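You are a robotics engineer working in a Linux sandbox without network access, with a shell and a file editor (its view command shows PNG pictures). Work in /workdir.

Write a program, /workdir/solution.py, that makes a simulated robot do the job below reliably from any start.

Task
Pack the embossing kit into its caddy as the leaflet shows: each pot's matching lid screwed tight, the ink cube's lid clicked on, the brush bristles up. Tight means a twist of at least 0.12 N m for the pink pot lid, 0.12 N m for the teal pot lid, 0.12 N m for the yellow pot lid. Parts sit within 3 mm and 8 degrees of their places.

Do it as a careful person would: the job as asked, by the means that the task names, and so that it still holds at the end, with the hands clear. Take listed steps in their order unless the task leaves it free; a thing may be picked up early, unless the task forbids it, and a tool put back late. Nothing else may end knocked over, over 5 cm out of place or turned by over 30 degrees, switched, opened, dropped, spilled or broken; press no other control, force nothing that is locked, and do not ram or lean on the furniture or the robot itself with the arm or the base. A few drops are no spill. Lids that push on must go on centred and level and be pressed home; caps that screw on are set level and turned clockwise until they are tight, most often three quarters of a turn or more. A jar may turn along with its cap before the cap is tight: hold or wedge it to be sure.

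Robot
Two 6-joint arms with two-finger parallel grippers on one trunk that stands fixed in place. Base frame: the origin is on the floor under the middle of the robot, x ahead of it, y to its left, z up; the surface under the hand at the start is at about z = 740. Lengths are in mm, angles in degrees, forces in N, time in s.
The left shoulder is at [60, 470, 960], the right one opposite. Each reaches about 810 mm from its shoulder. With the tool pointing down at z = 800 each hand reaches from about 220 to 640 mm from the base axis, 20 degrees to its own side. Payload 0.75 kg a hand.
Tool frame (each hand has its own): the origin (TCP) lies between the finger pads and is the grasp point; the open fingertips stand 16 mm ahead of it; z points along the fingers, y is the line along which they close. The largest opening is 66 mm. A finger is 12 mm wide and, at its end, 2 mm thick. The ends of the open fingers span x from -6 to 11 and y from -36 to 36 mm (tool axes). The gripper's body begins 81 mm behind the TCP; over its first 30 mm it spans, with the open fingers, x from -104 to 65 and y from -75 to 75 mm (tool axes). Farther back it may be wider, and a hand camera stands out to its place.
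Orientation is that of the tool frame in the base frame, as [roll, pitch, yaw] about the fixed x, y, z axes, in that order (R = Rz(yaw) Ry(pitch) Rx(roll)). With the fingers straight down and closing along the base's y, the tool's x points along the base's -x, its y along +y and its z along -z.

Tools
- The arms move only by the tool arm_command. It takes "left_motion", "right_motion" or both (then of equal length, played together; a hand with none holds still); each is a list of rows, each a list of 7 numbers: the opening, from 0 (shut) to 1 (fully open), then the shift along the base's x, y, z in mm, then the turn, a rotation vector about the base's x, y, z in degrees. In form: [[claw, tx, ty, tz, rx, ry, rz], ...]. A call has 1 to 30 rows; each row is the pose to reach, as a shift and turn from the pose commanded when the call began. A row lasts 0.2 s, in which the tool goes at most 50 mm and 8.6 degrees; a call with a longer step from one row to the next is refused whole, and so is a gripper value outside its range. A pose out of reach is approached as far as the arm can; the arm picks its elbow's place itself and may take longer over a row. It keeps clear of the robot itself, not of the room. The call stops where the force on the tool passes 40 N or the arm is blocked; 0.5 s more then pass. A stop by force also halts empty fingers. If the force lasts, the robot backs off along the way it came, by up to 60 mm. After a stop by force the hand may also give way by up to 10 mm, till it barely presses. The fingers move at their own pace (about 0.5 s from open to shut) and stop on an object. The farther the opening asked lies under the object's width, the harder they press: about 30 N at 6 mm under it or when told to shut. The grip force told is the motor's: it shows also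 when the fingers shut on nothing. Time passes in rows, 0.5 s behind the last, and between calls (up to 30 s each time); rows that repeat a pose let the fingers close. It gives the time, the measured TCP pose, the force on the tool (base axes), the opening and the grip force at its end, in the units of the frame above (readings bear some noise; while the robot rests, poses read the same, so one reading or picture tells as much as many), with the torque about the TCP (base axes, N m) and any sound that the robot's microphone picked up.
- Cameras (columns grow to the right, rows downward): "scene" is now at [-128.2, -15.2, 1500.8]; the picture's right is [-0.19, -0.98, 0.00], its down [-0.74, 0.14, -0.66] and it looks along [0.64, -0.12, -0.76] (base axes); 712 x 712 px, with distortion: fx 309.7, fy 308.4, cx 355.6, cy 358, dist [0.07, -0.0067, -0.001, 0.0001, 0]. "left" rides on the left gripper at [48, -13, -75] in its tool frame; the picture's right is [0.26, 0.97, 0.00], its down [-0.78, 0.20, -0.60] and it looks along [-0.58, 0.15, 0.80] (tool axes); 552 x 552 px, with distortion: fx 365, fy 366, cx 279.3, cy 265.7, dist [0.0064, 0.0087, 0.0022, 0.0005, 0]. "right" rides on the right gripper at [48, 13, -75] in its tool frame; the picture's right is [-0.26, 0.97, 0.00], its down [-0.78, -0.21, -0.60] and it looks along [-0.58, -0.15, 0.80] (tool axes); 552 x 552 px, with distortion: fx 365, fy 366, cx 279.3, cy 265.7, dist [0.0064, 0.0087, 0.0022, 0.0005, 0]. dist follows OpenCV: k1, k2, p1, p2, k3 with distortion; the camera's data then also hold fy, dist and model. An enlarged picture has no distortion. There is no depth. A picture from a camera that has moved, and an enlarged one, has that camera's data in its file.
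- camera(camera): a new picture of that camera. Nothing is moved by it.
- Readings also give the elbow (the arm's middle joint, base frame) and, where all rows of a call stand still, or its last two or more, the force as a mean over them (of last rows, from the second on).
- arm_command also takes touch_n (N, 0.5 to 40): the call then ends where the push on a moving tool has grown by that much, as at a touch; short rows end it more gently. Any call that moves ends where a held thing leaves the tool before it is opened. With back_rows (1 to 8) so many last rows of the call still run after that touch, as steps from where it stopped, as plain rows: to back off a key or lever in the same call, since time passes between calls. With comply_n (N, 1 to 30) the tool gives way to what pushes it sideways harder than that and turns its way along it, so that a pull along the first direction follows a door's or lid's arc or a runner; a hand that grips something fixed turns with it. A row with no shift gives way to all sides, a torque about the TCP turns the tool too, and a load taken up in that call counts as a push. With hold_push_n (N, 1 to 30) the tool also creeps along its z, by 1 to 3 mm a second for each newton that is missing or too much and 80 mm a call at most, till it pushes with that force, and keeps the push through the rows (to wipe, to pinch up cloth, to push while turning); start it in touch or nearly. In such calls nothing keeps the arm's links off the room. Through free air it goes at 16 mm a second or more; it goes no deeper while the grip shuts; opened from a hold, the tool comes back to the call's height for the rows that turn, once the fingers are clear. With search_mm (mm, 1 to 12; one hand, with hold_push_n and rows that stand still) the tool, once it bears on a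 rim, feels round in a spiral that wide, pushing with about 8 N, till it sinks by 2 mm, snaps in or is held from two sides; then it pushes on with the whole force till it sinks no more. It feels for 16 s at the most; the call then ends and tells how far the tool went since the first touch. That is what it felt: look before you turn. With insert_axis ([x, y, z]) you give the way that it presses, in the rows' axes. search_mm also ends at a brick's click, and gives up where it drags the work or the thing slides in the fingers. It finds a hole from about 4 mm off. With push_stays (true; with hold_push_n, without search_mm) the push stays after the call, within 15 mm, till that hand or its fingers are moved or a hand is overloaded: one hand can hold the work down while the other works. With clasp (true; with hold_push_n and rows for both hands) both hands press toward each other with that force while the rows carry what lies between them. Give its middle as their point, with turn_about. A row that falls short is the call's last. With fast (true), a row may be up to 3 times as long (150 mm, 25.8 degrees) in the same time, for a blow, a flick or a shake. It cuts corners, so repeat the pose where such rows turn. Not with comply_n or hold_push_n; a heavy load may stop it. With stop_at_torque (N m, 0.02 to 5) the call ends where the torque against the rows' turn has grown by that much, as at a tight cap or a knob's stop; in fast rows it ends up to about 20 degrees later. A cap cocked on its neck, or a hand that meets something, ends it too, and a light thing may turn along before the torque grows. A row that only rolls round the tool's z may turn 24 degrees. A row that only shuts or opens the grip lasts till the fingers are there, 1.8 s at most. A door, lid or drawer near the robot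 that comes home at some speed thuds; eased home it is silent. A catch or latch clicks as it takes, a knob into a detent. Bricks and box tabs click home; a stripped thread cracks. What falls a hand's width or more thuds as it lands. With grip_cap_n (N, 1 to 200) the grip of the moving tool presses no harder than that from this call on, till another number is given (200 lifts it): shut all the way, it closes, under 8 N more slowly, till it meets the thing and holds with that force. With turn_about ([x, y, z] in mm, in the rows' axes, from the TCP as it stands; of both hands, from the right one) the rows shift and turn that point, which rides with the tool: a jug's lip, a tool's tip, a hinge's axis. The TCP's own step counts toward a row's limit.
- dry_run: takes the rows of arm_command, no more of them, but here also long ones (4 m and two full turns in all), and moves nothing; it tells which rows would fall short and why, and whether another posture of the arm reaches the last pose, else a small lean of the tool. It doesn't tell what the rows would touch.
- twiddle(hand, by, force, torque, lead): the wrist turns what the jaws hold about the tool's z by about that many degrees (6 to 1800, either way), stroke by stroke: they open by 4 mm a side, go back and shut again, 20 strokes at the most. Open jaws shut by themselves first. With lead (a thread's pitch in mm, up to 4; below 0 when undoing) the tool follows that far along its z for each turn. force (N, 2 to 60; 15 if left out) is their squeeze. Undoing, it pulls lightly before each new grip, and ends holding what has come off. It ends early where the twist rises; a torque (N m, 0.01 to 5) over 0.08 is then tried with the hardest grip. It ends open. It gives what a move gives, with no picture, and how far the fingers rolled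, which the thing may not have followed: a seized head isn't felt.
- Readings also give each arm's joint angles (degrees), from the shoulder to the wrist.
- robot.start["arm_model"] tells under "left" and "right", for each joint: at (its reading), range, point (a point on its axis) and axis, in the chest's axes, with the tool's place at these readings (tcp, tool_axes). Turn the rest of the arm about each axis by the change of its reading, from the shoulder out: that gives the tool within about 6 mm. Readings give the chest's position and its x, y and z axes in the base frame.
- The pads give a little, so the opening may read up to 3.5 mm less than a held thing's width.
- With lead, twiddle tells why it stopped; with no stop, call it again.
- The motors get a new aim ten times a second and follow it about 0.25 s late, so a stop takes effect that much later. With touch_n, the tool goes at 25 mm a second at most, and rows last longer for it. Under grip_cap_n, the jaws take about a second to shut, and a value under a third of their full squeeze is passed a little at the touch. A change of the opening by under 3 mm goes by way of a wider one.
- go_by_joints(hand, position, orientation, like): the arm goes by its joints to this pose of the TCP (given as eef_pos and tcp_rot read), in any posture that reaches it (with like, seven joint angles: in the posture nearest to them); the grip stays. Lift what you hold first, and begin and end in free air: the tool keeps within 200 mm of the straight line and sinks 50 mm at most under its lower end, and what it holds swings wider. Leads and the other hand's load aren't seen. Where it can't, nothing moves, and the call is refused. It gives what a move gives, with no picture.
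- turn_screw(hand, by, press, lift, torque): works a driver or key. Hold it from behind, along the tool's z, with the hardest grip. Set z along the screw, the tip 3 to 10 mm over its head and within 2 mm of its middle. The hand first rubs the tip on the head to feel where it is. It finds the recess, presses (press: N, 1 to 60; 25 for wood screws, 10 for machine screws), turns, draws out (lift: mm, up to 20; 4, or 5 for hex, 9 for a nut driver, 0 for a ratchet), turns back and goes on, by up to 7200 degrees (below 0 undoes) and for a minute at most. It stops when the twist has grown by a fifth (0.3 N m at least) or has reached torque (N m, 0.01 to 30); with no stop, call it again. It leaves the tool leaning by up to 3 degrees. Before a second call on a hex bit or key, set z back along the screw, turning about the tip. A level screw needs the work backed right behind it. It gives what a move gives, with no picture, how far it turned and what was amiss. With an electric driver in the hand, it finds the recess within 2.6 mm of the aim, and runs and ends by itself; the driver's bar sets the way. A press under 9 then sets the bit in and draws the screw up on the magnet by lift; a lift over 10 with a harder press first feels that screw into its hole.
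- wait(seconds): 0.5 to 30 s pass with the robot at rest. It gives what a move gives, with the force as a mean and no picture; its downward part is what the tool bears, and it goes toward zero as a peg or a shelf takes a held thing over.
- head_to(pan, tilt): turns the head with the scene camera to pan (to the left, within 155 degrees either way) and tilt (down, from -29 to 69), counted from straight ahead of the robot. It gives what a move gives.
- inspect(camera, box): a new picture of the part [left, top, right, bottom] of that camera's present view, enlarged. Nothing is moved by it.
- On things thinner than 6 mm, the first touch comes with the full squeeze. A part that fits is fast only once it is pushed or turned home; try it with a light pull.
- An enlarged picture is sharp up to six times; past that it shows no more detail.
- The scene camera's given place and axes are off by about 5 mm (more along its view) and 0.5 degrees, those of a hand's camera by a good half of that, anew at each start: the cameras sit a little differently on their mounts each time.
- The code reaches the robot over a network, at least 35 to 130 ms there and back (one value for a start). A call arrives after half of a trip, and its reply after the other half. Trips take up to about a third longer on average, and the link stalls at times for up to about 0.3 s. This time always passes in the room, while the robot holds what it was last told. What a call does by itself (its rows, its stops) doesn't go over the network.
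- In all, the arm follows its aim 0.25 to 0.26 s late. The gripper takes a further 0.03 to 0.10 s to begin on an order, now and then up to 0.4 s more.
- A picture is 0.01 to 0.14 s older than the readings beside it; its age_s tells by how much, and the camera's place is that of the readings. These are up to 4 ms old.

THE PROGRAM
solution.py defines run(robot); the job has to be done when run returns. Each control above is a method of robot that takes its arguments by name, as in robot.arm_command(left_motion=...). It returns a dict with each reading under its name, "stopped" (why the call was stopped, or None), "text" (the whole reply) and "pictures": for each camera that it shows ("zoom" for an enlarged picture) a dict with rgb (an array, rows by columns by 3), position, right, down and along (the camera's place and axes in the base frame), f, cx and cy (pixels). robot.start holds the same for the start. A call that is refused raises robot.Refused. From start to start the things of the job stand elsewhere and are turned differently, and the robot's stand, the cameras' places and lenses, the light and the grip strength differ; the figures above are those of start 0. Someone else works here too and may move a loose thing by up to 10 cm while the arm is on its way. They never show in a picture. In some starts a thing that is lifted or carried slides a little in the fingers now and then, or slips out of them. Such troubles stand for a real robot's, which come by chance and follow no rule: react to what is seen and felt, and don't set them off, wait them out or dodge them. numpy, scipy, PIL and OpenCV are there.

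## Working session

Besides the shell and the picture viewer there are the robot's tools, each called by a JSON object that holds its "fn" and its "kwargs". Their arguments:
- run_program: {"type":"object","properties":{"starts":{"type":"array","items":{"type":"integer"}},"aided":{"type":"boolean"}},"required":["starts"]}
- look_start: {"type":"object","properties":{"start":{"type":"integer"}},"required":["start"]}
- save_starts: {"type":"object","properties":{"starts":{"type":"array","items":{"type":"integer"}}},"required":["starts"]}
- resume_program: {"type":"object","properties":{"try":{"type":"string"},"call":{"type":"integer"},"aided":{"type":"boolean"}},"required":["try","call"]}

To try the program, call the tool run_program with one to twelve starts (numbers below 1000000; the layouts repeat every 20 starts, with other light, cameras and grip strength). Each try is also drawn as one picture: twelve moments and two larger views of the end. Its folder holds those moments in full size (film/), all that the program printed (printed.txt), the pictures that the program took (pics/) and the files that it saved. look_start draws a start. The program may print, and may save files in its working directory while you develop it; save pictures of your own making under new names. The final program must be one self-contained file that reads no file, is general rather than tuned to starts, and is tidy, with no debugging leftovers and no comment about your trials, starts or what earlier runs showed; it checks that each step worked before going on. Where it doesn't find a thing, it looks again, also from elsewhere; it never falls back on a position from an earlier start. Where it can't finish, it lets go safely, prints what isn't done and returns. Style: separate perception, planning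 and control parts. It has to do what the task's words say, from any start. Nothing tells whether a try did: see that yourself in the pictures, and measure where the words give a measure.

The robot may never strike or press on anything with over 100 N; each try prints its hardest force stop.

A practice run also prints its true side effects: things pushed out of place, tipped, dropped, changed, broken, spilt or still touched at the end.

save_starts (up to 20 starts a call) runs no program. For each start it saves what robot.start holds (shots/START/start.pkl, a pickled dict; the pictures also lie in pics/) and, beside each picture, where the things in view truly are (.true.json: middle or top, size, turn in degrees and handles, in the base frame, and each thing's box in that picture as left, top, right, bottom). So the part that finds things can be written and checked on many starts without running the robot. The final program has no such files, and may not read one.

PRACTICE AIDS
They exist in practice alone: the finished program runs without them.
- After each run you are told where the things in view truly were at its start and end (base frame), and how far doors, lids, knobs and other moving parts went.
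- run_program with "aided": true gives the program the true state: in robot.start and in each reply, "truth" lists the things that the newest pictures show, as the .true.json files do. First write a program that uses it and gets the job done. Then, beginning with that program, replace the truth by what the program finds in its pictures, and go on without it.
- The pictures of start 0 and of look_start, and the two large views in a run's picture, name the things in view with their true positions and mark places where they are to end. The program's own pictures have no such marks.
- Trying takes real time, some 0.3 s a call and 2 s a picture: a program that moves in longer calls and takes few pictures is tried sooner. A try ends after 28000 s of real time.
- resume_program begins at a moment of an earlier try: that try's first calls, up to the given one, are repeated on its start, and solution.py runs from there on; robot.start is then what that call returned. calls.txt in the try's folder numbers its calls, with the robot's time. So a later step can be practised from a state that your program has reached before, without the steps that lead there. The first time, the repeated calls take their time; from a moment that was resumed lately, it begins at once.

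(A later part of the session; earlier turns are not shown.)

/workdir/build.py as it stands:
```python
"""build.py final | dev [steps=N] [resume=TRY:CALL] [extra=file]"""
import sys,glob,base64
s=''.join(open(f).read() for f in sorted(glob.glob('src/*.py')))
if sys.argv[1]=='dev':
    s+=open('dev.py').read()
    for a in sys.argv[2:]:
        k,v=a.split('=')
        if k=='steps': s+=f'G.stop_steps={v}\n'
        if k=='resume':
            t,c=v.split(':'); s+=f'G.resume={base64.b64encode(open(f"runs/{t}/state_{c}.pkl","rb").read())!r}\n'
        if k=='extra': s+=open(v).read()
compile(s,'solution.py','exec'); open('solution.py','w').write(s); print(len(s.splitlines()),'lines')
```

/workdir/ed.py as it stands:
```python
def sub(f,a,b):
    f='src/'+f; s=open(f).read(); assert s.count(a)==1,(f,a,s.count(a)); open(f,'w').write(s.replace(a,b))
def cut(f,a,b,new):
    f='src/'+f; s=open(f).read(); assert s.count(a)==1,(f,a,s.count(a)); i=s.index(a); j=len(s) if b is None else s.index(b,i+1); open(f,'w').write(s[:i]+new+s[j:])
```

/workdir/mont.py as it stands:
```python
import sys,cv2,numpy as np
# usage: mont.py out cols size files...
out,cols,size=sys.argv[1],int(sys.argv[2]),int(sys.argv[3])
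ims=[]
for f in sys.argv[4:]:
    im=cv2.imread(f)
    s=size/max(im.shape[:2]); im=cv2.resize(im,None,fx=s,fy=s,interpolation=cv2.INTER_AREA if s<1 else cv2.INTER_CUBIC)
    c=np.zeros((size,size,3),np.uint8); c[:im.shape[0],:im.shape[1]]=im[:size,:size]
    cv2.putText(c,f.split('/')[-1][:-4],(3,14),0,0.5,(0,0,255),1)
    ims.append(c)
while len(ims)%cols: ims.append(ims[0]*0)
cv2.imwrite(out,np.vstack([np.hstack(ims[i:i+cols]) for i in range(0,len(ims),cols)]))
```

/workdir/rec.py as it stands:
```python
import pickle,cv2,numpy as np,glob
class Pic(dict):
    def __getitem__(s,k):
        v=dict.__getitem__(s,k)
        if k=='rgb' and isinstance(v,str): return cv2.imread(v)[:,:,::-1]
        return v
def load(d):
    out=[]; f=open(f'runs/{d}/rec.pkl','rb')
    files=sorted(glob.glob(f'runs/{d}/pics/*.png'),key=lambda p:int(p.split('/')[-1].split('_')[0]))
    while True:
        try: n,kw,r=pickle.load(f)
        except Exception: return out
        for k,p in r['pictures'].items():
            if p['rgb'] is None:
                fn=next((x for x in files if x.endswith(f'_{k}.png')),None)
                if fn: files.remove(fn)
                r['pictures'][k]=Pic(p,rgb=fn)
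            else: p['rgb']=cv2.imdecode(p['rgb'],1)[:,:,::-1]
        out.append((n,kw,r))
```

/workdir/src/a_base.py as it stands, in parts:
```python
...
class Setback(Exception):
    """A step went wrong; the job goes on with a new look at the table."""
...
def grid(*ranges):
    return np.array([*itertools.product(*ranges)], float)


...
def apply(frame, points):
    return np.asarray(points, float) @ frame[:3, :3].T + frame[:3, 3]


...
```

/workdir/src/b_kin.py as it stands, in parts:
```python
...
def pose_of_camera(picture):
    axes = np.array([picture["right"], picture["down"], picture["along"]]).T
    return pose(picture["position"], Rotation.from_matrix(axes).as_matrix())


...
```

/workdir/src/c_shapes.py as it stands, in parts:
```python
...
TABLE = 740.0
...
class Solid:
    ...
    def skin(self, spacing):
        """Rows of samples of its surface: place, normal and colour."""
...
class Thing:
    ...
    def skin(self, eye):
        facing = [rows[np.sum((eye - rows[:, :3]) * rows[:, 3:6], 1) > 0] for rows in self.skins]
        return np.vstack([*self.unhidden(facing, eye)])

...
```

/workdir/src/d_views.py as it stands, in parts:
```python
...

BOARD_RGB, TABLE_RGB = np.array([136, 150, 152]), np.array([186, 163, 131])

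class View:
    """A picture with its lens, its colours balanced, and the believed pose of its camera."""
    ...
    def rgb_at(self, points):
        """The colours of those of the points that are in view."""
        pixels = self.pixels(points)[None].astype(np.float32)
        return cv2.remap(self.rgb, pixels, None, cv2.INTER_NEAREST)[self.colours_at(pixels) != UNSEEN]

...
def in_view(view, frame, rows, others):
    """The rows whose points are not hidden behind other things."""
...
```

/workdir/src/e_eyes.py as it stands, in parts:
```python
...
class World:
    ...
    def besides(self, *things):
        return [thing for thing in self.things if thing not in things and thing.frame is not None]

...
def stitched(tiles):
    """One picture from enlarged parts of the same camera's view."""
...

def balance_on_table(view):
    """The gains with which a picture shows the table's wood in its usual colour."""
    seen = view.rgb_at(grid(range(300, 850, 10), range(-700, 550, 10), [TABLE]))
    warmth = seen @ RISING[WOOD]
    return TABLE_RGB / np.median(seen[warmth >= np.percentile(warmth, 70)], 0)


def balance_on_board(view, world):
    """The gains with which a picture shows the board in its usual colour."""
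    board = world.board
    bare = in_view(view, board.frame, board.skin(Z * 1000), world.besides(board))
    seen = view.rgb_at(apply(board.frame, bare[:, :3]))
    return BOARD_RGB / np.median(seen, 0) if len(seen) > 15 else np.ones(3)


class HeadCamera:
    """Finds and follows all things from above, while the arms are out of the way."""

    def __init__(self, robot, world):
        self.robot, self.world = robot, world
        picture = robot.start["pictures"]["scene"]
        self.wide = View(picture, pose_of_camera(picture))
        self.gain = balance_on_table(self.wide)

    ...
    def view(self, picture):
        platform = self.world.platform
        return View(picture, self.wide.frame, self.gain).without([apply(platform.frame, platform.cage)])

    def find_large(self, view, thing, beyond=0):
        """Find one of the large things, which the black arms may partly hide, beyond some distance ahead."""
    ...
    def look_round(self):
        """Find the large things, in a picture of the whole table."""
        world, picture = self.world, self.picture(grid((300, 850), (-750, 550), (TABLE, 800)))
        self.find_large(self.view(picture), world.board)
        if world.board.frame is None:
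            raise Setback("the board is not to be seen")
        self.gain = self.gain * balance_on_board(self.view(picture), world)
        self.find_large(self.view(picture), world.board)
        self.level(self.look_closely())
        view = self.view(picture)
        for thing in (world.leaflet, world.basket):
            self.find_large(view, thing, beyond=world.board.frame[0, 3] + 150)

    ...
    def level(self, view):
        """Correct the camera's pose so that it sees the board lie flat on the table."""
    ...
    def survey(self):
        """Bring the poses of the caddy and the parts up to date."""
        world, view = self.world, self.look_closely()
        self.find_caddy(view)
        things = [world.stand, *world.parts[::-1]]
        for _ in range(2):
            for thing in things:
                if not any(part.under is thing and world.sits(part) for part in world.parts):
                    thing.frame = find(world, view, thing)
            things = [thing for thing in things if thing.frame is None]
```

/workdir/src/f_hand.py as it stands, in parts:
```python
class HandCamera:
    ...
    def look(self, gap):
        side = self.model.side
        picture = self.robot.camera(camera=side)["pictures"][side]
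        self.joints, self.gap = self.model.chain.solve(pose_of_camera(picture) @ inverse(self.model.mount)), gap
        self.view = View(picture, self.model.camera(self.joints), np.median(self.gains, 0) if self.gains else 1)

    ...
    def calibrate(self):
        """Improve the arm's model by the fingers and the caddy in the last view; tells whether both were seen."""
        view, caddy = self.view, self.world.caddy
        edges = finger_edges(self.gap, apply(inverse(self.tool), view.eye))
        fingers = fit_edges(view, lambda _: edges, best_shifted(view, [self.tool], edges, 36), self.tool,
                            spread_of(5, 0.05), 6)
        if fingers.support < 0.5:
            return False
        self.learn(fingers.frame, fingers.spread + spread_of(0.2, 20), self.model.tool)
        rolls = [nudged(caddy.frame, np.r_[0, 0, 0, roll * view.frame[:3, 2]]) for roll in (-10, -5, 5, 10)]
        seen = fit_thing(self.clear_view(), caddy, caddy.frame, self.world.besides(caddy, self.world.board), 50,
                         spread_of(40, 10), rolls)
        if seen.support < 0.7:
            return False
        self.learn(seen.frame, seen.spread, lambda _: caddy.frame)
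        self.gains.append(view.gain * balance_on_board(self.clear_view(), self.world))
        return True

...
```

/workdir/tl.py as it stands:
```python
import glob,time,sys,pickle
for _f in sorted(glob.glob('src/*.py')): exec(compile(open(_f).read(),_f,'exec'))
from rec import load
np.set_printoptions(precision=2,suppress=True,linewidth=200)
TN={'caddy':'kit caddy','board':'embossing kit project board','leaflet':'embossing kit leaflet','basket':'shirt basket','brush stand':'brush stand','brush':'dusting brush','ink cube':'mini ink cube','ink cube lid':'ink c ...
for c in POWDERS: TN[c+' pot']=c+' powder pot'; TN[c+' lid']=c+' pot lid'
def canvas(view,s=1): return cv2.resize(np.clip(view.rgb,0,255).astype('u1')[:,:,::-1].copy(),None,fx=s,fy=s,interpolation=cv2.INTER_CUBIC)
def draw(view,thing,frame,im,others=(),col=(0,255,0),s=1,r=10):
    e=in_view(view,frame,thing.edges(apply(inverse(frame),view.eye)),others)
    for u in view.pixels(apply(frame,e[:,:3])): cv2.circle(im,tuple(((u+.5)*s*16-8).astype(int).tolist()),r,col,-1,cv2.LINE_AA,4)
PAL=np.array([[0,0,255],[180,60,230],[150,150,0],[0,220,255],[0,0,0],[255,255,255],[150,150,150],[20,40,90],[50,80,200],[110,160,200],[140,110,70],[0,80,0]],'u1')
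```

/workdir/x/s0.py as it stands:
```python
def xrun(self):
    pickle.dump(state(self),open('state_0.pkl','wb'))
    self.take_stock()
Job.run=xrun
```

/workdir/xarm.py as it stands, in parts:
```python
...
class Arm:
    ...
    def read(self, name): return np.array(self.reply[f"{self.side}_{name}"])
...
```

{"fn": "run_program", "kwargs": {"starts": [30,31,32,33,34,35,36,37,38,39], "aided": true}}

```text
start 30: the program ran to its end; ended at 16 s after 11 calls; force stops 0; side effects: none; picture: runs/025_start30/film.png
truly, at the start (base frame, mm): kit caddy middle [488.0, 63.0, 760.0], turned -110.0 degrees; pink powder pot middle [311.0, 185.0, 773.0], turned 157.0 degrees; teal powder pot middle [540.0, 349.0, 769.0], turned -69.0 degrees; yellow powder pot middle [508.0, 246.0, 773.0], turned -163.0 degrees; mini ink cube middle [417.0, 294.0, 763.0], turned 17.0 degrees; dusting brush middle [432.0, -338.0, 803.0], turned 87.0 degrees; pink pot lid middle [579.0, -309.0, 752.0], turned 132.0 degrees; teal pot lid middle [319.0, -13.0, 755.0], turned -51.0 degrees; yellow pot lid middle [323.0, -184.0, 755.0], turned -21.0 degrees; ink cube lid middle [309.0, -101.0, 755.0], turned -59.0 degrees; embossing kit project board middle [432.0, -22.0, 744.0], turned -93.0 degrees; brush stand middle [432.0, -338.0, 760.0], turned -93.0 degrees; embossing kit leaflet middle [732.0, -128.0, 873.0], turned -91.0 degrees
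truly, at the end (base frame, mm): kit caddy middle [488.0, 63.0, 760.0], turned -110.0 degrees; pink powder pot middle [311.0, 185.0, 773.0], turned 157.0 degrees; teal powder pot middle [540.0, 349.0, 769.0], turned -69.0 degrees; yellow powder pot middle [508.0, 246.0, 773.0], turned -163.0 degrees; mini ink cube middle [417.0, 294.0, 763.0], turned 17.0 degrees; dusting brush middle [432.0, -338.0, 803.0], turned 87.0 degrees; pink pot lid middle [579.0, -309.0, 752.0], turned 132.0 degrees; teal pot lid middle [319.0, -13.0, 755.0], turned -51.0 degrees; yellow pot lid middle [323.0, -184.0, 755.0], turned -21.0 degrees; ink cube lid middle [309.0, -101.0, 755.0], turned -59.0 degrees; brush stand middle [432.0, -338.0, 760.0], turned -93.0 degrees
calls 11 clock 12.2 cpu 23

start 31: the program ran to its end; ended at 15 s after 11 calls; force stops 0; side effects: none; picture: runs/025_start31/film.png
truly, at the start (base frame, mm): kit caddy middle [512.0, 23.0, 760.0], turned -90.0 degrees; pink powder pot middle [368.0, 97.0, 773.0], turned 22.0 degrees; teal powder pot middle [485.0, 169.0, 773.0], turned -90.0 degrees; yellow powder pot middle [494.0, 311.0, 773.0], turned -112.0 degrees; mini ink cube middle [402.0, 280.0, 763.0], turned 141.0 degrees; dusting brush middle [498.0, -293.0, 803.0], turned 90.0 degrees; pink pot lid middle [350.0, -92.0, 755.0], turned -33.0 degrees; teal pot lid middle [382.0, 24.0, 755.0], turned 134.0 degrees; yellow pot lid middle [414.0, -299.0, 755.0], turned 120.0 degrees; ink cube lid middle [620.0, -169.0, 755.0], turned -176.0 degrees; embossing kit project board middle [480.0, 22.0, 744.0], turned -90.0 degrees; brush stand middle [498.0, -293.0, 760.0], turned -90.0 degrees
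truly, at the end (base frame, mm): kit caddy middle [512.0, 23.0, 760.0], turned -90.0 degrees; pink powder pot middle [368.0, 97.0, 773.0], turned 22.0 degrees; teal powder pot middle [485.0, 169.0, 773.0], turned -90.0 degrees; yellow powder pot middle [494.0, 311.0, 773.0], turned -112.0 degrees; mini ink cube middle [402.0, 280.0, 763.0], turned 141.0 degrees; dusting brush middle [498.0, -293.0, 803.0], turned 90.0 degrees; pink pot lid middle [350.0, -92.0, 755.0], turned -33.0 degrees; teal pot lid middle [382.0, 24.0, 755.0], turned 134.0 degrees; yellow pot lid middle [414.0, -299.0, 755.0], turned 120.0 degrees; ink cube lid middle [620.0, -169.0, 755.0], turned -176.0 degrees; brush stand middle [498.0, -293.0, 760.0], turned -90.0 degrees
calls 11 clock 11.9 cpu 20

start 32: the program ran to its end; ended at 15 s after 11 calls; force stops 0; side effects: none; picture: runs/025_start32/film.png
truly, at the start (base frame, mm): kit caddy middle [487.0, -75.0, 760.0], turned -90.0 degrees; pink powder pot middle [338.0, 152.0, 773.0], turned 147.0 degrees; teal powder pot middle [439.0, 225.0, 773.0], turned -140.0 degrees; yellow powder pot middle [365.0, 0.0, 773.0], turned 59.0 degrees; mini ink cube middle [595.0, 245.0, 763.0], turned -109.0 degrees; dusting brush middle [470.0, -390.0, 803.0], turned 90.0 degrees; pink pot lid middle [475.0, -250.0, 755.0], turned -151.0 degrees; teal pot lid middle [380.0, -401.0, 755.0], turned -86.0 degrees; yellow pot lid middle [369.0, -147.0, 755.0], turned 154.0 degrees; ink cube lid middle [558.0, -241.0, 755.0], turned 124.0 degrees; embossing kit project board middle [455.0, -75.0, 744.0], turned -90.0 degrees; brush stand middle [470.0, -390.0, 760.0], turned -90.0 degrees
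truly, at the end (base frame, mm): kit caddy middle [487.0, -75.0, 760.0], turned -90.0 degrees; pink powder pot middle [338.0, 152.0, 773.0], turned 147.0 degrees; teal powder pot middle [439.0, 225.0, 773.0], turned -140.0 degrees; yellow powder pot middle [365.0, 0.0, 773.0], turned 59.0 degrees; mini ink cube middle [595.0, 245.0, 763.0], turned -109.0 degrees; dusting brush middle [470.0, -390.0, 803.0], turned 90.0 degrees; pink pot lid middle [475.0, -250.0, 755.0], turned -151.0 degrees; teal pot lid middle [380.0, -401.0, 755.0], turned -86.0 degrees; yellow pot lid middle [369.0, -147.0, 755.0], turned 154.0 degrees; ink cube lid middle [558.0, -241.0, 755.0], turned 124.0 degrees; brush stand middle [470.0, -390.0, 760.0], turned -90.0 degrees
calls 11 clock 11.4 cpu 23

start 33: the program ran to its end; ended at 15 s after 11 calls; force stops 0; side effects: none; picture: runs/025_start33/film.png
truly, at the start (base frame, mm): kit caddy middle [392.0, -27.0, 760.0], turned 63.0 degrees; pink powder pot middle [340.0, 238.0, 773.0], turned 127.0 degrees; teal powder pot middle [540.0, 236.0, 773.0], turned -179.0 degrees; yellow powder pot middle [556.0, 323.0, 773.0], turned 79.0 degrees; mini ink cube middle [329.0, 176.0, 763.0], turned 87.0 degrees; dusting brush middle [455.0, -347.0, 803.0], turned 90.0 degrees; pink pot lid middle [540.0, -58.0, 755.0], turned 98.0 degrees; teal pot lid middle [599.0, -298.0, 753.0], turned 22.0 degrees; yellow pot lid middle [322.0, -259.0, 755.0], turned 35.0 degrees; ink cube lid middle [450.0, -261.0, 755.0], turned -169.0 degrees; embossing kit project board middle [438.0, -32.0, 744.0], turned -90.0 degrees; brush stand middle [455.0, -347.0, 760.0], turned -90.0 degrees; embossing kit leaflet middle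 [757.0, 59.0, 873.0], turned -80.0 degrees
truly, at the end (base frame, mm): kit caddy middle [392.0, -27.0, 760.0], turned 63.0 degrees; pink powder pot middle [340.0, 238.0, 773.0], turned 127.0 degrees; teal powder pot middle [540.0, 236.0, 773.0], turned -179.0 degrees; yellow powder pot middle [556.0, 323.0, 773.0], turned 79.0 degrees; mini ink cube middle [329.0, 176.0, 763.0], turned 87.0 degrees; dusting brush middle [455.0, -347.0, 803.0], turned 90.0 degrees; pink pot lid middle [540.0, -58.0, 755.0], turned 98.0 degrees; teal pot lid middle [599.0, -298.0, 753.0], turned 22.0 degrees; yellow pot lid middle [322.0, -259.0, 755.0], turned 35.0 degrees; ink cube lid middle [450.0, -261.0, 755.0], turned -169.0 degrees; brush stand middle [455.0, -347.0, 760.0], turned -90.0 degrees
calls 11 clock 11.9 cpu 25

start 34: the program ran to its end; ended at 16 s after 11 calls; force stops 0; side effects: none; picture: runs/025_start34/film.png
truly, at the start (base frame, mm): kit caddy middle [472.0, -101.0, 760.0], turned 105.0 degrees; pink powder pot middle [324.0, 34.0, 773.0], turned -31.0 degrees; teal powder pot middle [509.0, 182.0, 773.0], turned 146.0 degrees; yellow powder pot middle [370.0, 306.0, 773.0], turned 113.0 degrees; mini ink cube middle [355.0, 188.0, 763.0], turned 106.0 degrees; dusting brush middle [470.0, -340.0, 803.0], turned 90.0 degrees; pink pot lid middle [324.0, -46.0, 755.0], turned -161.0 degrees; teal pot lid middle [520.0, -269.0, 755.0], turned -40.0 degrees; yellow pot lid middle [577.0, -369.0, 755.0], turned -21.0 degrees; ink cube lid middle [357.0, -348.0, 755.0], turned 169.0 degrees; embossing kit project board middle [455.0, -25.0, 744.0], turned -90.0 degrees; brush stand middle [470.0, -340.0, 760.0], turned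 -90.0 degrees
truly, at the end (base frame, mm): kit caddy middle [472.0, -101.0, 760.0], turned 105.0 degrees; pink powder pot middle [324.0, 34.0, 773.0], turned -31.0 degrees; teal powder pot middle [509.0, 182.0, 773.0], turned 146.0 degrees; yellow powder pot middle [370.0, 306.0, 773.0], turned 113.0 degrees; mini ink cube middle [355.0, 188.0, 763.0], turned 106.0 degrees; dusting brush middle [470.0, -340.0, 803.0], turned 90.0 degrees; pink pot lid middle [324.0, -46.0, 755.0], turned -161.0 degrees; teal pot lid middle [520.0, -269.0, 755.0], turned -40.0 degrees; yellow pot lid middle [577.0, -369.0, 755.0], turned -21.0 degrees; ink cube lid middle [357.0, -348.0, 755.0], turned 169.0 degrees; brush stand middle [470.0, -340.0, 760.0], turned -90.0 degrees
calls 11 clock 12.5 cpu 24

start 35: the program ran to its end; ended at 16 s after 11 calls; force stops 0; side effects: none; picture: runs/025_start35/film.png
truly, at the start (base frame, mm): kit caddy middle [437.0, -100.0, 760.0], turned -89.0 degrees; pink powder pot middle [282.0, -88.0, 773.0], turned -56.0 degrees; teal powder pot middle [293.0, 80.0, 773.0], turned -170.0 degrees; yellow powder pot middle [464.0, 55.0, 773.0], turned 111.0 degrees; mini ink cube middle [442.0, 278.0, 759.0], turned -87.0 degrees; dusting brush middle [426.0, -416.0, 803.0], turned 91.0 degrees; pink pot lid middle [465.0, -329.0, 755.0], turned 54.0 degrees; teal pot lid middle [304.0, -326.0, 755.0], turned 146.0 degrees; yellow pot lid middle [310.0, -154.0, 755.0], turned 180.0 degrees; ink cube lid middle [316.0, -224.0, 755.0], turned 18.0 degrees; embossing kit project board middle [405.0, -101.0, 744.0], turned -89.0 degrees; brush stand middle [426.0, -416.0, 760.0], turned -89.0 degrees
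truly, at the end (base frame, mm): kit caddy middle [437.0, -100.0, 760.0], turned -89.0 degrees; pink powder pot middle [282.0, -88.0, 773.0], turned -56.0 degrees; teal powder pot middle [293.0, 80.0, 773.0], turned -170.0 degrees; yellow powder pot middle [464.0, 55.0, 773.0], turned 111.0 degrees; mini ink cube middle [442.0, 278.0, 759.0], turned -87.0 degrees; dusting brush middle [426.0, -416.0, 803.0], turned 91.0 degrees; pink pot lid middle [465.0, -329.0, 755.0], turned 54.0 degrees; teal pot lid middle [304.0, -326.0, 755.0], turned 146.0 degrees; yellow pot lid middle [310.0, -154.0, 755.0], turned 180.0 degrees; ink cube lid middle [316.0, -224.0, 755.0], turned 18.0 degrees; brush stand middle [426.0, -416.0, 760.0], turned -89.0 degrees
calls 11 clock 11.8 cpu 24

start 36: the program ran to its end; ended at 16 s after 12 calls; force stops 0; side effects: none; picture: runs/025_start36/film.png
truly, at the start (base frame, mm): kit caddy middle [469.0, -200.0, 760.0], turned 178.0 degrees; pink powder pot middle [566.0, 169.0, 773.0], turned 120.0 degrees; teal powder pot middle [306.0, -287.0, 773.0], turned 10.0 degrees; yellow powder pot middle [445.0, -6.0, 773.0], turned 88.0 degrees; mini ink cube middle [304.0, 20.0, 763.0], turned 81.0 degrees; dusting brush middle [444.0, -458.0, 803.0], turned 88.0 degrees; pink pot lid middle [535.0, -8.0, 755.0], turned -165.0 degrees; teal pot lid middle [341.0, -564.0, 746.0], turned -123.0 degrees; yellow pot lid middle [370.0, -377.0, 755.0], turned -150.0 degrees; ink cube lid middle [510.0, -365.0, 755.0], turned 27.0 degrees; embossing kit project board middle [438.0, -143.0, 744.0], turned -92.0 degrees; brush stand middle [444.0, -458.0, 760.0], turned -92.0 degrees
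truly, at the end (base frame, mm): kit caddy middle [469.0, -200.0, 760.0], turned 178.0 degrees; pink powder pot middle [566.0, 169.0, 773.0], turned 120.0 degrees; teal powder pot middle [306.0, -287.0, 773.0], turned 10.0 degrees; yellow powder pot middle [445.0, -6.0, 773.0], turned 88.0 degrees; mini ink cube middle [304.0, 20.0, 763.0], turned 81.0 degrees; dusting brush middle [444.0, -458.0, 803.0], turned 88.0 degrees; pink pot lid middle [535.0, -8.0, 755.0], turned -165.0 degrees; teal pot lid middle [341.0, -564.0, 746.0], turned -123.0 degrees; yellow pot lid middle [370.0, -377.0, 755.0], turned -150.0 degrees; ink cube lid middle [510.0, -365.0, 755.0], turned 27.0 degrees; brush stand middle [444.0, -458.0, 760.0], turned -92.0 degrees
calls 12 clock 12.1 cpu 28

start 37: the program ran to its end; ended at 17 s after 11 calls; force stops 0; side effects: none; picture: runs/025_start37/film.png
truly, at the start (base frame, mm): kit caddy middle [532.0, -28.0, 760.0], turned 91.0 degrees; pink powder pot middle [573.0, 191.0, 773.0], turned -91.0 degrees; teal powder pot middle [427.0, 59.0, 773.0], turned -79.0 degrees; yellow powder pot middle [398.0, -63.0, 773.0], turned 82.0 degrees; mini ink cube middle [430.0, 257.0, 763.0], turned 147.0 degrees; dusting brush middle [457.0, -334.0, 803.0], turned 88.0 degrees; pink pot lid middle [316.0, -222.0, 755.0], turned -45.0 degrees; teal pot lid middle [545.0, -347.0, 755.0], turned 74.0 degrees; yellow pot lid middle [521.0, -198.0, 755.0], turned -84.0 degrees; ink cube lid middle [404.0, -160.0, 755.0], turned -54.0 degrees; embossing kit project board middle [451.0, -19.0, 744.0], turned -92.0 degrees; brush stand middle [457.0, -334.0, 760.0], turned -92.0 degrees; embossing kit leaflet middle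 [763.0, 11.0, 873.0], turned -81.0 degrees
truly, at the end (base frame, mm): kit caddy middle [532.0, -28.0, 760.0], turned 91.0 degrees; pink powder pot middle [573.0, 191.0, 773.0], turned -91.0 degrees; teal powder pot middle [427.0, 59.0, 773.0], turned -79.0 degrees; yellow powder pot middle [398.0, -63.0, 773.0], turned 82.0 degrees; mini ink cube middle [430.0, 257.0, 763.0], turned 147.0 degrees; dusting brush middle [457.0, -334.0, 803.0], turned 88.0 degrees; pink pot lid middle [316.0, -222.0, 755.0], turned -45.0 degrees; teal pot lid middle [545.0, -347.0, 755.0], turned 74.0 degrees; yellow pot lid middle [521.0, -198.0, 755.0], turned -84.0 degrees; ink cube lid middle [404.0, -160.0, 755.0], turned -54.0 degrees; brush stand middle [457.0, -334.0, 760.0], turned -92.0 degrees
calls 11 clock 12.4 cpu 23

start 38: the program ran to its end; ended at 15 s after 11 calls; force stops 0; side effects: none; picture: runs/025_start38/film.png
truly, at the start (base frame, mm): kit caddy middle [388.0, -50.0, 760.0], turned 0.0 degrees; pink powder pot middle [356.0, 166.0, 773.0], turned 2.0 degrees; teal powder pot middle [518.0, 116.0, 773.0], turned -134.0 degrees; yellow powder pot middle [544.0, 230.0, 773.0], turned -163.0 degrees; mini ink cube middle [370.0, 245.0, 763.0], turned -83.0 degrees; dusting brush middle [475.0, -333.0, 803.0], turned 91.0 degrees; pink pot lid middle [335.0, -302.0, 755.0], turned -172.0 degrees; teal pot lid middle [576.0, 10.0, 755.0], turned -44.0 degrees; yellow pot lid middle [399.0, -382.0, 755.0], turned 130.0 degrees; ink cube lid middle [331.0, -171.0, 755.0], turned 69.0 degrees; embossing kit project board middle [456.0, -19.0, 744.0], turned -89.0 degrees; brush stand middle [475.0, -333.0, 760.0], turned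 -89.0 degrees; embossing kit leaflet middle [752.0, -52.0, 873.0], turned -94.0 degrees
truly, at the end (base frame, mm): kit caddy middle [388.0, -50.0, 760.0], turned 0.0 degrees; pink powder pot middle [356.0, 166.0, 773.0], turned 2.0 degrees; teal powder pot middle [518.0, 116.0, 773.0], turned -134.0 degrees; yellow powder pot middle [544.0, 230.0, 773.0], turned -163.0 degrees; mini ink cube middle [370.0, 245.0, 763.0], turned -83.0 degrees; dusting brush middle [475.0, -333.0, 803.0], turned 91.0 degrees; pink pot lid middle [335.0, -302.0, 755.0], turned -172.0 degrees; teal pot lid middle [576.0, 10.0, 755.0], turned -44.0 degrees; yellow pot lid middle [399.0, -382.0, 755.0], turned 130.0 degrees; ink cube lid middle [331.0, -171.0, 755.0], turned 69.0 degrees; brush stand middle [475.0, -333.0, 760.0], turned -89.0 degrees
calls 11 clock 12.3 cpu 24

start 39: the program ran to its end; ended at 17 s after 11 calls; force stops 0; side effects: none; picture: runs/025_start39/film.png
truly, at the start (base frame, mm): kit caddy middle [527.0, -69.0, 760.0], turned -87.0 degrees; pink powder pot middle [410.0, -51.0, 773.0], turned 33.0 degrees; teal powder pot middle [435.0, 172.0, 773.0], turned -91.0 degrees; yellow powder pot middle [589.0, 119.0, 773.0], turned 114.0 degrees; mini ink cube middle [374.0, 40.0, 763.0], turned -114.0 degrees; dusting brush middle [526.0, -384.0, 803.0], turned 93.0 degrees; pink pot lid middle [389.0, -258.0, 755.0], turned 42.0 degrees; teal pot lid middle [590.0, -242.0, 755.0], turned -175.0 degrees; yellow pot lid middle [655.0, -330.0, 755.0], turned -104.0 degrees; ink cube lid middle [460.0, -249.0, 755.0], turned 102.0 degrees; embossing kit project board middle [495.0, -70.0, 744.0], turned -87.0 degrees
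truly, at the end (base frame, mm): kit caddy middle [527.0, -69.0, 760.0], turned -87.0 degrees; pink powder pot middle [410.0, -51.0, 773.0], turned 33.0 degrees; teal powder pot middle [435.0, 172.0, 773.0], turned -91.0 degrees; yellow powder pot middle [589.0, 119.0, 773.0], turned 114.0 degrees; mini ink cube middle [374.0, 40.0, 763.0], turned -114.0 degrees; dusting brush middle [526.0, -384.0, 803.0], turned 93.0 degrees; pink pot lid middle [389.0, -258.0, 755.0], turned 42.0 degrees; teal pot lid middle [590.0, -242.0, 755.0], turned -175.0 degrees; yellow pot lid middle [655.0, -330.0, 755.0], turned -104.0 degrees; ink cube lid middle [460.0, -249.0, 755.0], turned 102.0 degrees; brush stand middle [526.0, -384.0, 760.0], turned -87.0 degrees
calls 11 clock 12.6 cpu 24
```

```bash
cd /workdir; ls runs/024_start22/pics; python mont.py v/m.png 5 400 $(for d in runs/024_* runs/025_*; do ls $d/pics/*zoom.png | head -1; done)
```

```text
000_left.json
000_left.png
000_right.json
000_right.png
000_scene.json
000_scene.png
008_zoom.json
008_zoom.png
```

View /workdir/v/m.png

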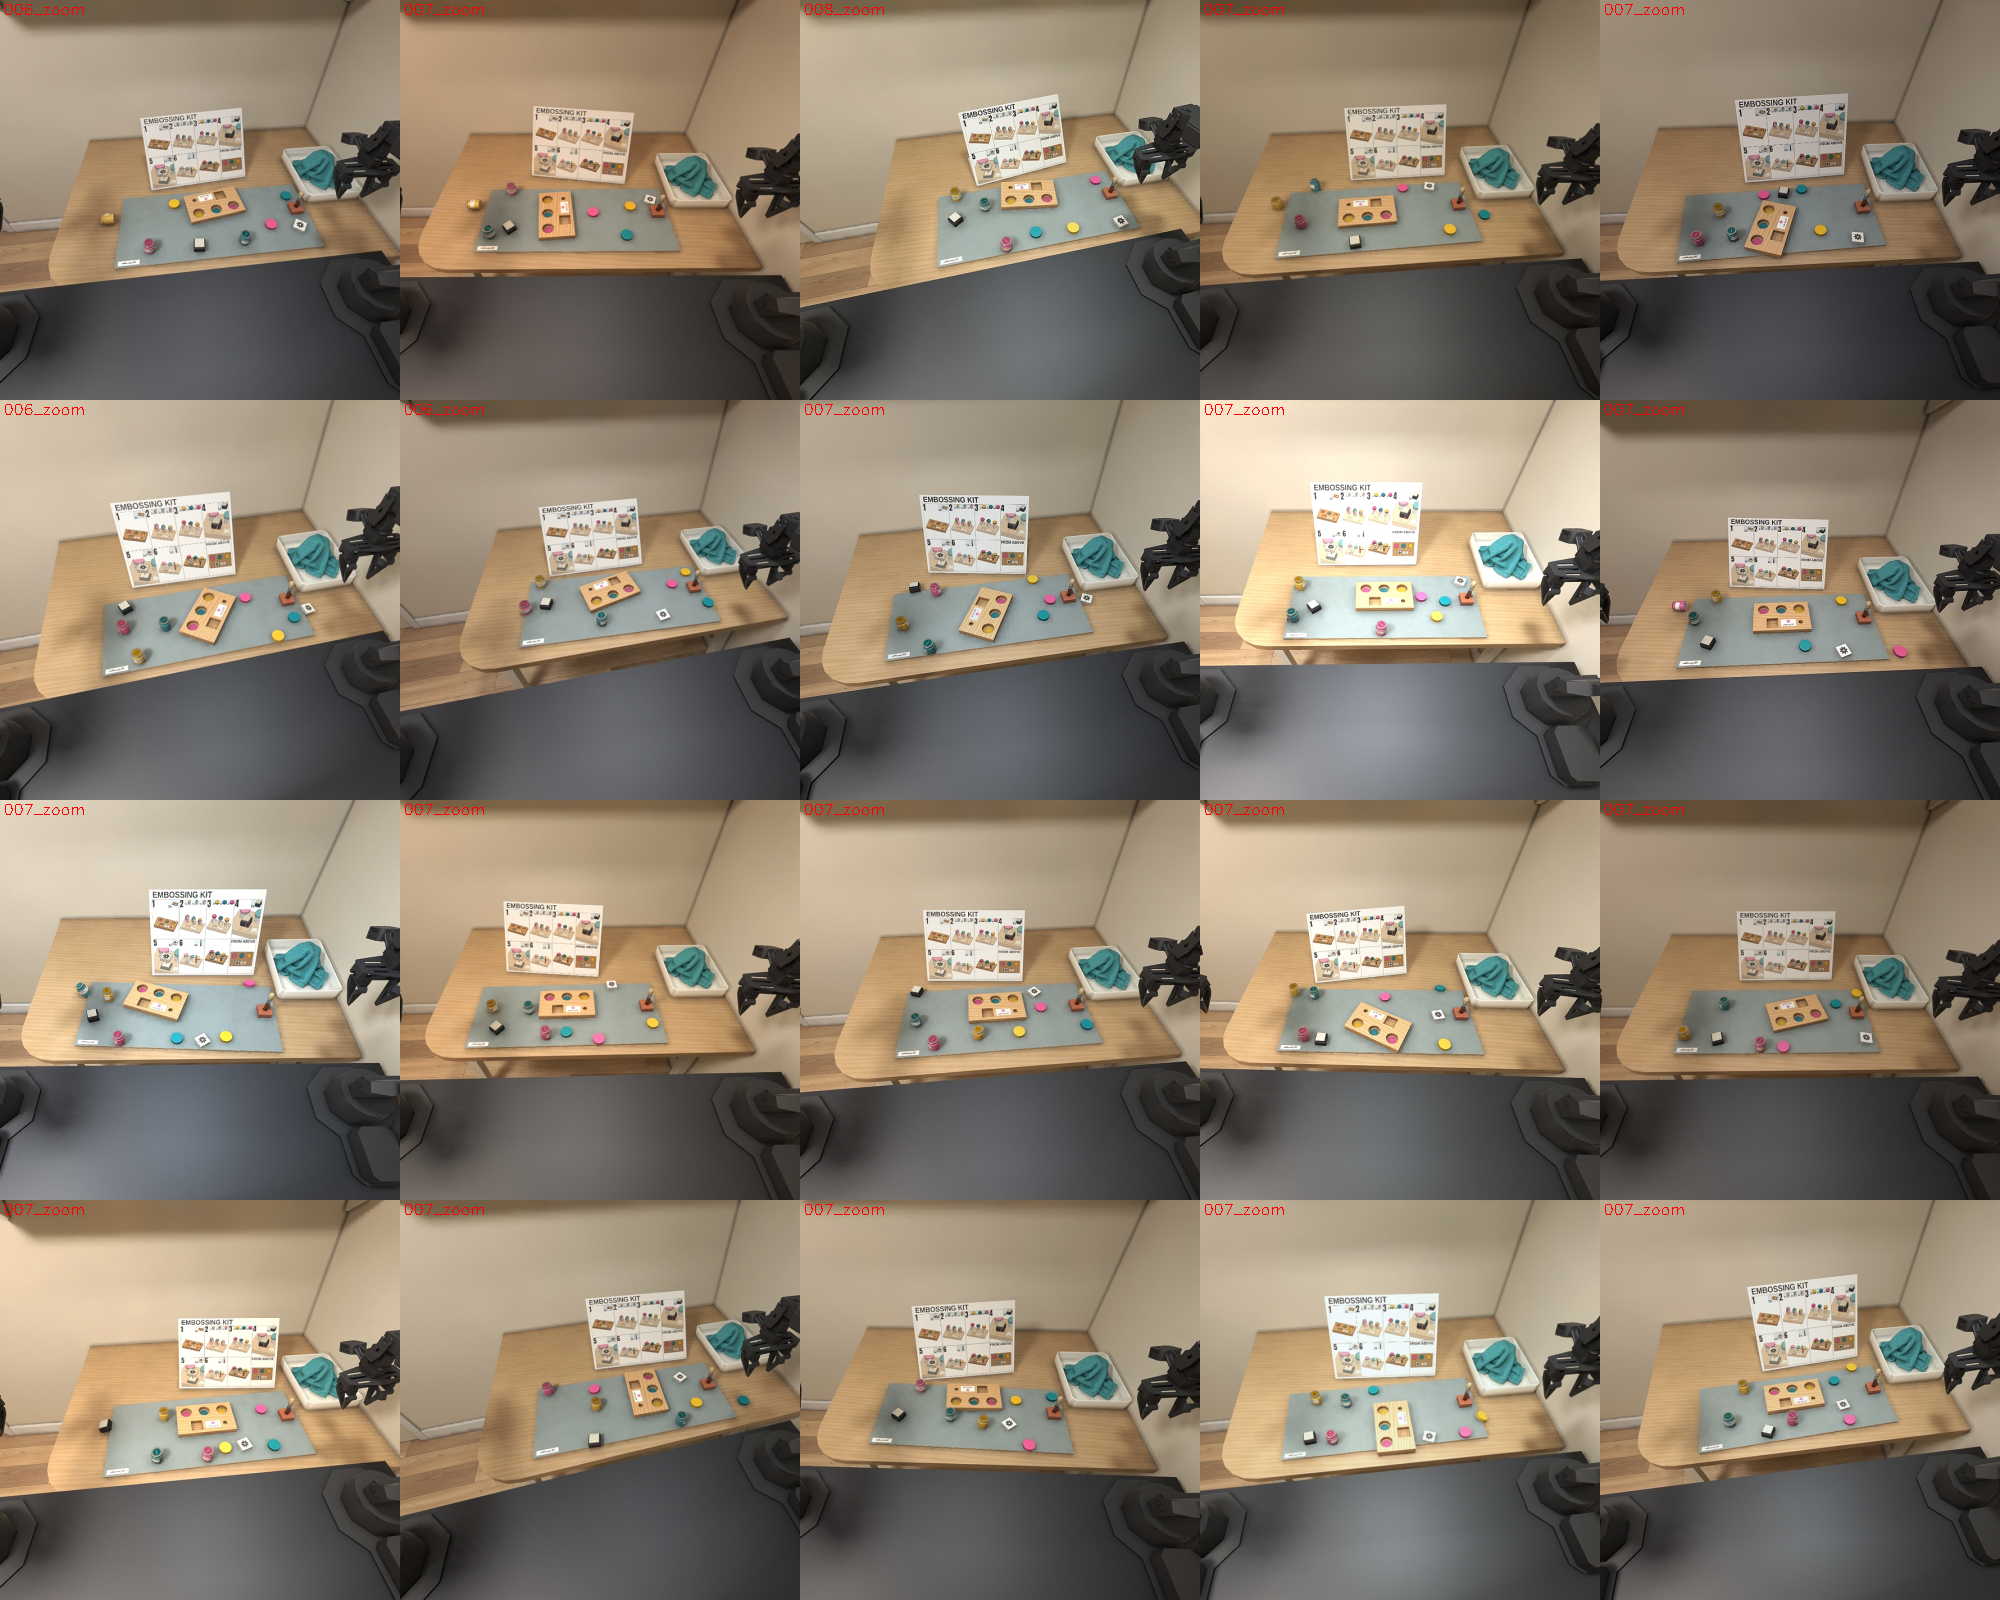

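```bash
cd /workdir && cat > /tmp/a.py <<'EOF'
exec(open('tl.py').read())
for d in sorted(glob.glob('runs/02[45]_*')):
    R=load(d[5:]); p=R[0][2]['pictures']['scene']; wide=View(p,pose_of_camera(p)); g=balance_on_table(wide)
    z=next(r['pictures']['zoom'] for n,k,r in R if n=='inspect'); v=View(stitched([z]),wide.frame)
    m=np.median(v.rgb_at(grid(range(300,600,10),range(-450,350,10),[TABLE])),0)
    print(d[-2:],g,m,m*g,BOARD_RGB/m, [np.median(R[0][2]['pictures'][s]['rgb'].reshape(-1,3),0) for s in('left','right')])
EOF
python /tmp/a.py
```

```text
20 [1.08 1.18 1.32] [142.92 143.28 131.81] [154.89 169.39 173.51] [0.95 1.05 1.15] [array([122., 124., 104.]), array([132., 131., 113.])]
21 [1.   1.17 1.41] [145.54 138.19 117.72] [145.9  162.12 166.02] [0.93 1.09 1.29] [array([120., 116.,  93.]), array([117., 113.,  99.])]
22 [0.99 1.04 1.17] [165.15 167.45 150.76] [162.98 174.72 175.71] [0.82 0.9  1.01] [array([155., 157., 125.]), array([146., 142., 116.])]
23 [1.09 1.2  1.41] [139.57 140.05 121.9 ] [151.63 168.61 171.77] [0.97 1.07 1.25] [array([156., 147., 113.]), array([135., 125., 100.])]
24 [1.22 1.35 1.49] [114.79 117.28 111.97] [140.46 158.38 166.91] [1.18 1.28 1.36] [array([136., 126., 104.]), array([117., 113.,  98.])]
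25 [0.95 1.03 1.14] [158.47 159.46 144.35] [151.05 163.9  163.88] [0.86 0.94 1.05] [array([141., 142., 116.]), array([148., 141., 118.])]
26 [1.02 1.09 1.19] [156.74 159.22 147.17] [159.98 173.23 175.23] [0.87 0.94 1.03] [array([150., 139., 116.]), array([155., 139., 113.])]
27 [1.   1.06 1.14] [146.1  153.04 146.91] [146.06 161.74 167.61] [0.93 0.98 1.03] [array([149., 146., 117.]), array([156., 151., 122.])]
28 [0.75 0.79 0.85] [217.88 226.24 210.62] [164.45 178.33 178.59] [0.62 0.66 0.72] [array([161., 162., 138.]), array([171., 169., 141.])]
29 [1.07 1.17 1.29] [143.85 147.36 134.82] [153.99 172.52 174.44] [0.95 1.02 1.13] [array([126., 112.,  88.]), array([140., 123.,  98.])]
30 [0.82 0.85 0.91] [172.67 185.72 177.73] [141.39 158.28 161.39] [0.79 0.81 0.86] [array([164., 160., 132.]), array([118., 121., 110.])]
31 [0.9  1.   1.17] [168.05 163.04 134.69] [150.8  163.35 157.48] [0.81 0.92 1.13] [array([167., 155., 123.]), array([150., 144., 114.])]
32 [0.97 1.06 1.18] [154.13 153.82 142.06] [149.73 162.89 167.76] [0.88 0.98 1.07] [array([169., 152., 128.]), array([140., 140., 124.])]
33 [0.88 0.95 1.07] [167.26 171.15 158.04] [146.64 162.38 168.89] [0.81 0.88 0.96] [array([148., 143., 121.]), array([176., 168., 132.])]
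34 [1.15 1.28 1.47] [128.25 126.38 111.42] [147.46 161.62 163.72] [1.06 1.19 1.36] [array([149., 140., 112.]), array([133., 128., 113.])]
35 [0.84 0.92 1.05] [183.15 180.33 157.17] [153.48 165.88 165.53] [0.74 0.83 0.97] [array([169., 158., 119.]), array([150., 142., 119.])]
36 [1.09 1.2  1.34] [143.84 145.99 132.35] [156.65 174.81 176.69] [0.95 1.03 1.15] [array([130., 130., 101.]), array([140., 128., 105.])]
37 [1.03 1.12 1.27] [140.43 142.92 127.97] [144.11 159.55 162.85] [0.97 1.05 1.19] [array([138., 129., 101.]), array([143., 139., 116.])]
38 [0.88 0.92 1.01] [178.62 185.64 175.92] [156.68 170.47 177.73] [0.76 0.81 0.86] [array([134., 125.,  97.]), array([138., 126., 101.])]
39 [0.92 0.99 1.1 ] [162.36 163.87 147.4 ] [150.06 162.57 162.37] [0.84 0.92 1.03] [array([171., 162., 128.]), array([173., 151., 121.])]
```

```bash
cd /workdir && cat > /tmp/e.py <<'EOF'
from ed import *
cut('e_eyes.py','def balance_on_table','def balance_on_board','')
sub('d_views.py','BOARD_RGB, TABLE_RGB = np.array([136, 150, 152]), np.array([186, 163, 131])','BOARD_RGB = np.array([136, 150, 152])')
cut('e_eyes.py','def balance_on_board','class HeadCamera','''def balance_on_board(view, world):
    """The gains with which a picture shows the board, which covers most of the work area, in its usual colour."""
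    board = world.board
    if board.frame is None:
        seen = view.rgb_at(grid(range(300, 600, 10), range(-450, 350, 10), [TABLE]))
    else:
        bare = in_view(view, board.frame, board.skin(Z * 1000), world.besides(board))
        seen = view.rgb_at(apply(board.frame, bare[:, :3]))
    return view.gain * BOARD_RGB / np.median(seen, 0) if len(seen) > 15 else view.gain


''')
sub('f_hand.py','view.gain * balance_on_board(','balance_on_board(')
sub('e_eyes.py','self.gain = balance_on_table(self.wide)','self.gain = np.ones(3)')
cut('e_eyes.py','''        self.find_large(self.view(picture), world.board)
        if world''','        self.level(','''        for _ in range(2):
            self.gain = balance_on_board(self.view(picture), world)
            self.find_large(self.view(picture), world.board)
        if world.board.frame is None:
            raise Setback("the board is not to be seen")
''')
sub('f_hand.py','if self.gains else 1)','if self.gains else np.ones(3))')
EOF
PYTHONPATH=. python /tmp/e.py && python build.py dev extra=x/s0.py
```

```text
1807 lines
```

{"fn": "run_program", "kwargs": {"starts": [22,26,28], "aided": true}}

```text
start 22: the program ran to its end; ended at 16 s after 12 calls; force stops 0; side effects: none; picture: runs/026_start22/film.png
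truly, at the start (base frame, mm): kit caddy middle [483.0, -167.0, 760.0], turned 81.0 degrees; pink powder pot middle [276.0, -46.0, 773.0], turned -147.0 degrees; teal powder pot middle [457.0, 7.0, 773.0], turned -83.0 degrees; yellow powder pot middle [532.0, 113.0, 773.0], turned -118.0 degrees; mini ink cube middle [422.0, 119.0, 763.0], turned -54.0 degrees; dusting brush middle [420.0, -490.0, 803.0], turned 90.0 degrees; pink pot lid middle [503.0, -464.0, 755.0], turned -14.0 degrees; teal pot lid middle [310.0, -156.0, 755.0], turned -25.0 degrees; yellow pot lid middle [299.0, -291.0, 755.0], turned -78.0 degrees; ink cube lid middle [288.0, -471.0, 755.0], turned 103.0 degrees; embossing kit project board middle [405.0, -175.0, 744.0], turned -90.0 degrees; brush stand middle [420.0, -490.0, 760.0], turned -90.0 degrees; embossing kit leaflet middle [711.0, -164.0, 873.0], turned -82.0 degrees
truly, at the end (base frame, mm): kit caddy middle [483.0, -167.0, 760.0], turned 81.0 degrees; pink powder pot middle [276.0, -46.0, 773.0], turned -147.0 degrees; teal powder pot middle [457.0, 7.0, 773.0], turned -83.0 degrees; yellow powder pot middle [532.0, 113.0, 773.0], turned -118.0 degrees; mini ink cube middle [422.0, 119.0, 763.0], turned -54.0 degrees; dusting brush middle [420.0, -490.0, 803.0], turned 90.0 degrees; pink pot lid middle [503.0, -464.0, 755.0], turned -14.0 degrees; teal pot lid middle [310.0, -156.0, 755.0], turned -25.0 degrees; yellow pot lid middle [299.0, -291.0, 755.0], turned -78.0 degrees; ink cube lid middle [288.0, -471.0, 755.0], turned 103.0 degrees; brush stand middle [420.0, -490.0, 760.0], turned -90.0 degrees; embossing kit project board middle [405.0, -175.0, 744.0], turned -90.0 degrees
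calls 12 clock 12.7 cpu 24

start 26: the program ran to its end; ended at 16 s after 11 calls; force stops 0; side effects: none; picture: runs/026_start26/film.png
truly, at the start (base frame, mm): kit caddy middle [532.0, -91.0, 760.0], turned 106.0 degrees; pink powder pot middle [496.0, 233.0, 773.0], turned -97.0 degrees; teal powder pot middle [394.0, -41.0, 773.0], turned -9.0 degrees; yellow powder pot middle [622.0, 186.0, 773.0], turned -110.0 degrees; mini ink cube middle [509.0, 160.0, 763.0], turned -107.0 degrees; dusting brush middle [488.0, -436.0, 803.0], turned 88.0 degrees; pink pot lid middle [524.0, -354.0, 755.0], turned -118.0 degrees; teal pot lid middle [405.0, -462.0, 755.0], turned -41.0 degrees; yellow pot lid middle [580.0, -438.0, 755.0], turned -155.0 degrees; ink cube lid middle [381.0, -269.0, 755.0], turned -168.0 degrees; brush stand middle [488.0, -436.0, 760.0], turned -92.0 degrees; embossing kit project board middle [485.0, -121.0, 744.0], turned -92.0 degrees
truly, at the end (base frame, mm): kit caddy middle [532.0, -91.0, 760.0], turned 106.0 degrees; pink powder pot middle [496.0, 233.0, 773.0], turned -97.0 degrees; teal powder pot middle [394.0, -41.0, 773.0], turned -9.0 degrees; yellow powder pot middle [622.0, 186.0, 773.0], turned -110.0 degrees; mini ink cube middle [509.0, 160.0, 763.0], turned -107.0 degrees; dusting brush middle [488.0, -436.0, 803.0], turned 88.0 degrees; pink pot lid middle [524.0, -354.0, 755.0], turned -118.0 degrees; teal pot lid middle [405.0, -462.0, 755.0], turned -41.0 degrees; yellow pot lid middle [580.0, -438.0, 755.0], turned -155.0 degrees; ink cube lid middle [381.0, -269.0, 755.0], turned -168.0 degrees; brush stand middle [488.0, -436.0, 760.0], turned -92.0 degrees
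calls 11 clock 11.8 cpu 23

start 28: the program ran to its end; ended at 16 s after 11 calls; force stops 0; side effects: none; picture: runs/026_start28/film.png
truly, at the start (base frame, mm): kit caddy middle [501.0, -55.0, 760.0], turned -90.0 degrees; pink powder pot middle [344.0, -38.0, 773.0], turned -126.0 degrees; teal powder pot middle [403.0, 277.0, 773.0], turned 107.0 degrees; yellow powder pot middle [558.0, 274.0, 773.0], turned 51.0 degrees; mini ink cube middle [451.0, 210.0, 763.0], turned 37.0 degrees; dusting brush middle [484.0, -369.0, 803.0], turned 90.0 degrees; pink pot lid middle [501.0, -199.0, 755.0], turned 0.0 degrees; teal pot lid middle [478.0, -287.0, 755.0], turned -179.0 degrees; yellow pot lid middle [405.0, -245.0, 755.0], turned -159.0 degrees; ink cube lid middle [581.0, -366.0, 755.0], turned 154.0 degrees; embossing kit project board middle [469.0, -54.0, 744.0], turned -90.0 degrees; embossing kit leaflet middle [788.0, 10.0, 873.0], turned -90.0 degrees
truly, at the end (base frame, mm): kit caddy middle [501.0, -55.0, 760.0], turned -90.0 degrees; pink powder pot middle [344.0, -38.0, 773.0], turned -126.0 degrees; teal powder pot middle [403.0, 277.0, 773.0], turned 107.0 degrees; yellow powder pot middle [558.0, 274.0, 773.0], turned 51.0 degrees; mini ink cube middle [451.0, 210.0, 763.0], turned 37.0 degrees; dusting brush middle [484.0, -369.0, 803.0], turned 90.0 degrees; pink pot lid middle [501.0, -199.0, 755.0], turned 0.0 degrees; teal pot lid middle [478.0, -287.0, 755.0], turned -179.0 degrees; yellow pot lid middle [405.0, -245.0, 755.0], turned -159.0 degrees; ink cube lid middle [581.0, -366.0, 755.0], turned 154.0 degrees; brush stand middle [484.0, -369.0, 760.0], turned -90.0 degrees
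calls 11 clock 12.2 cpu 25
```

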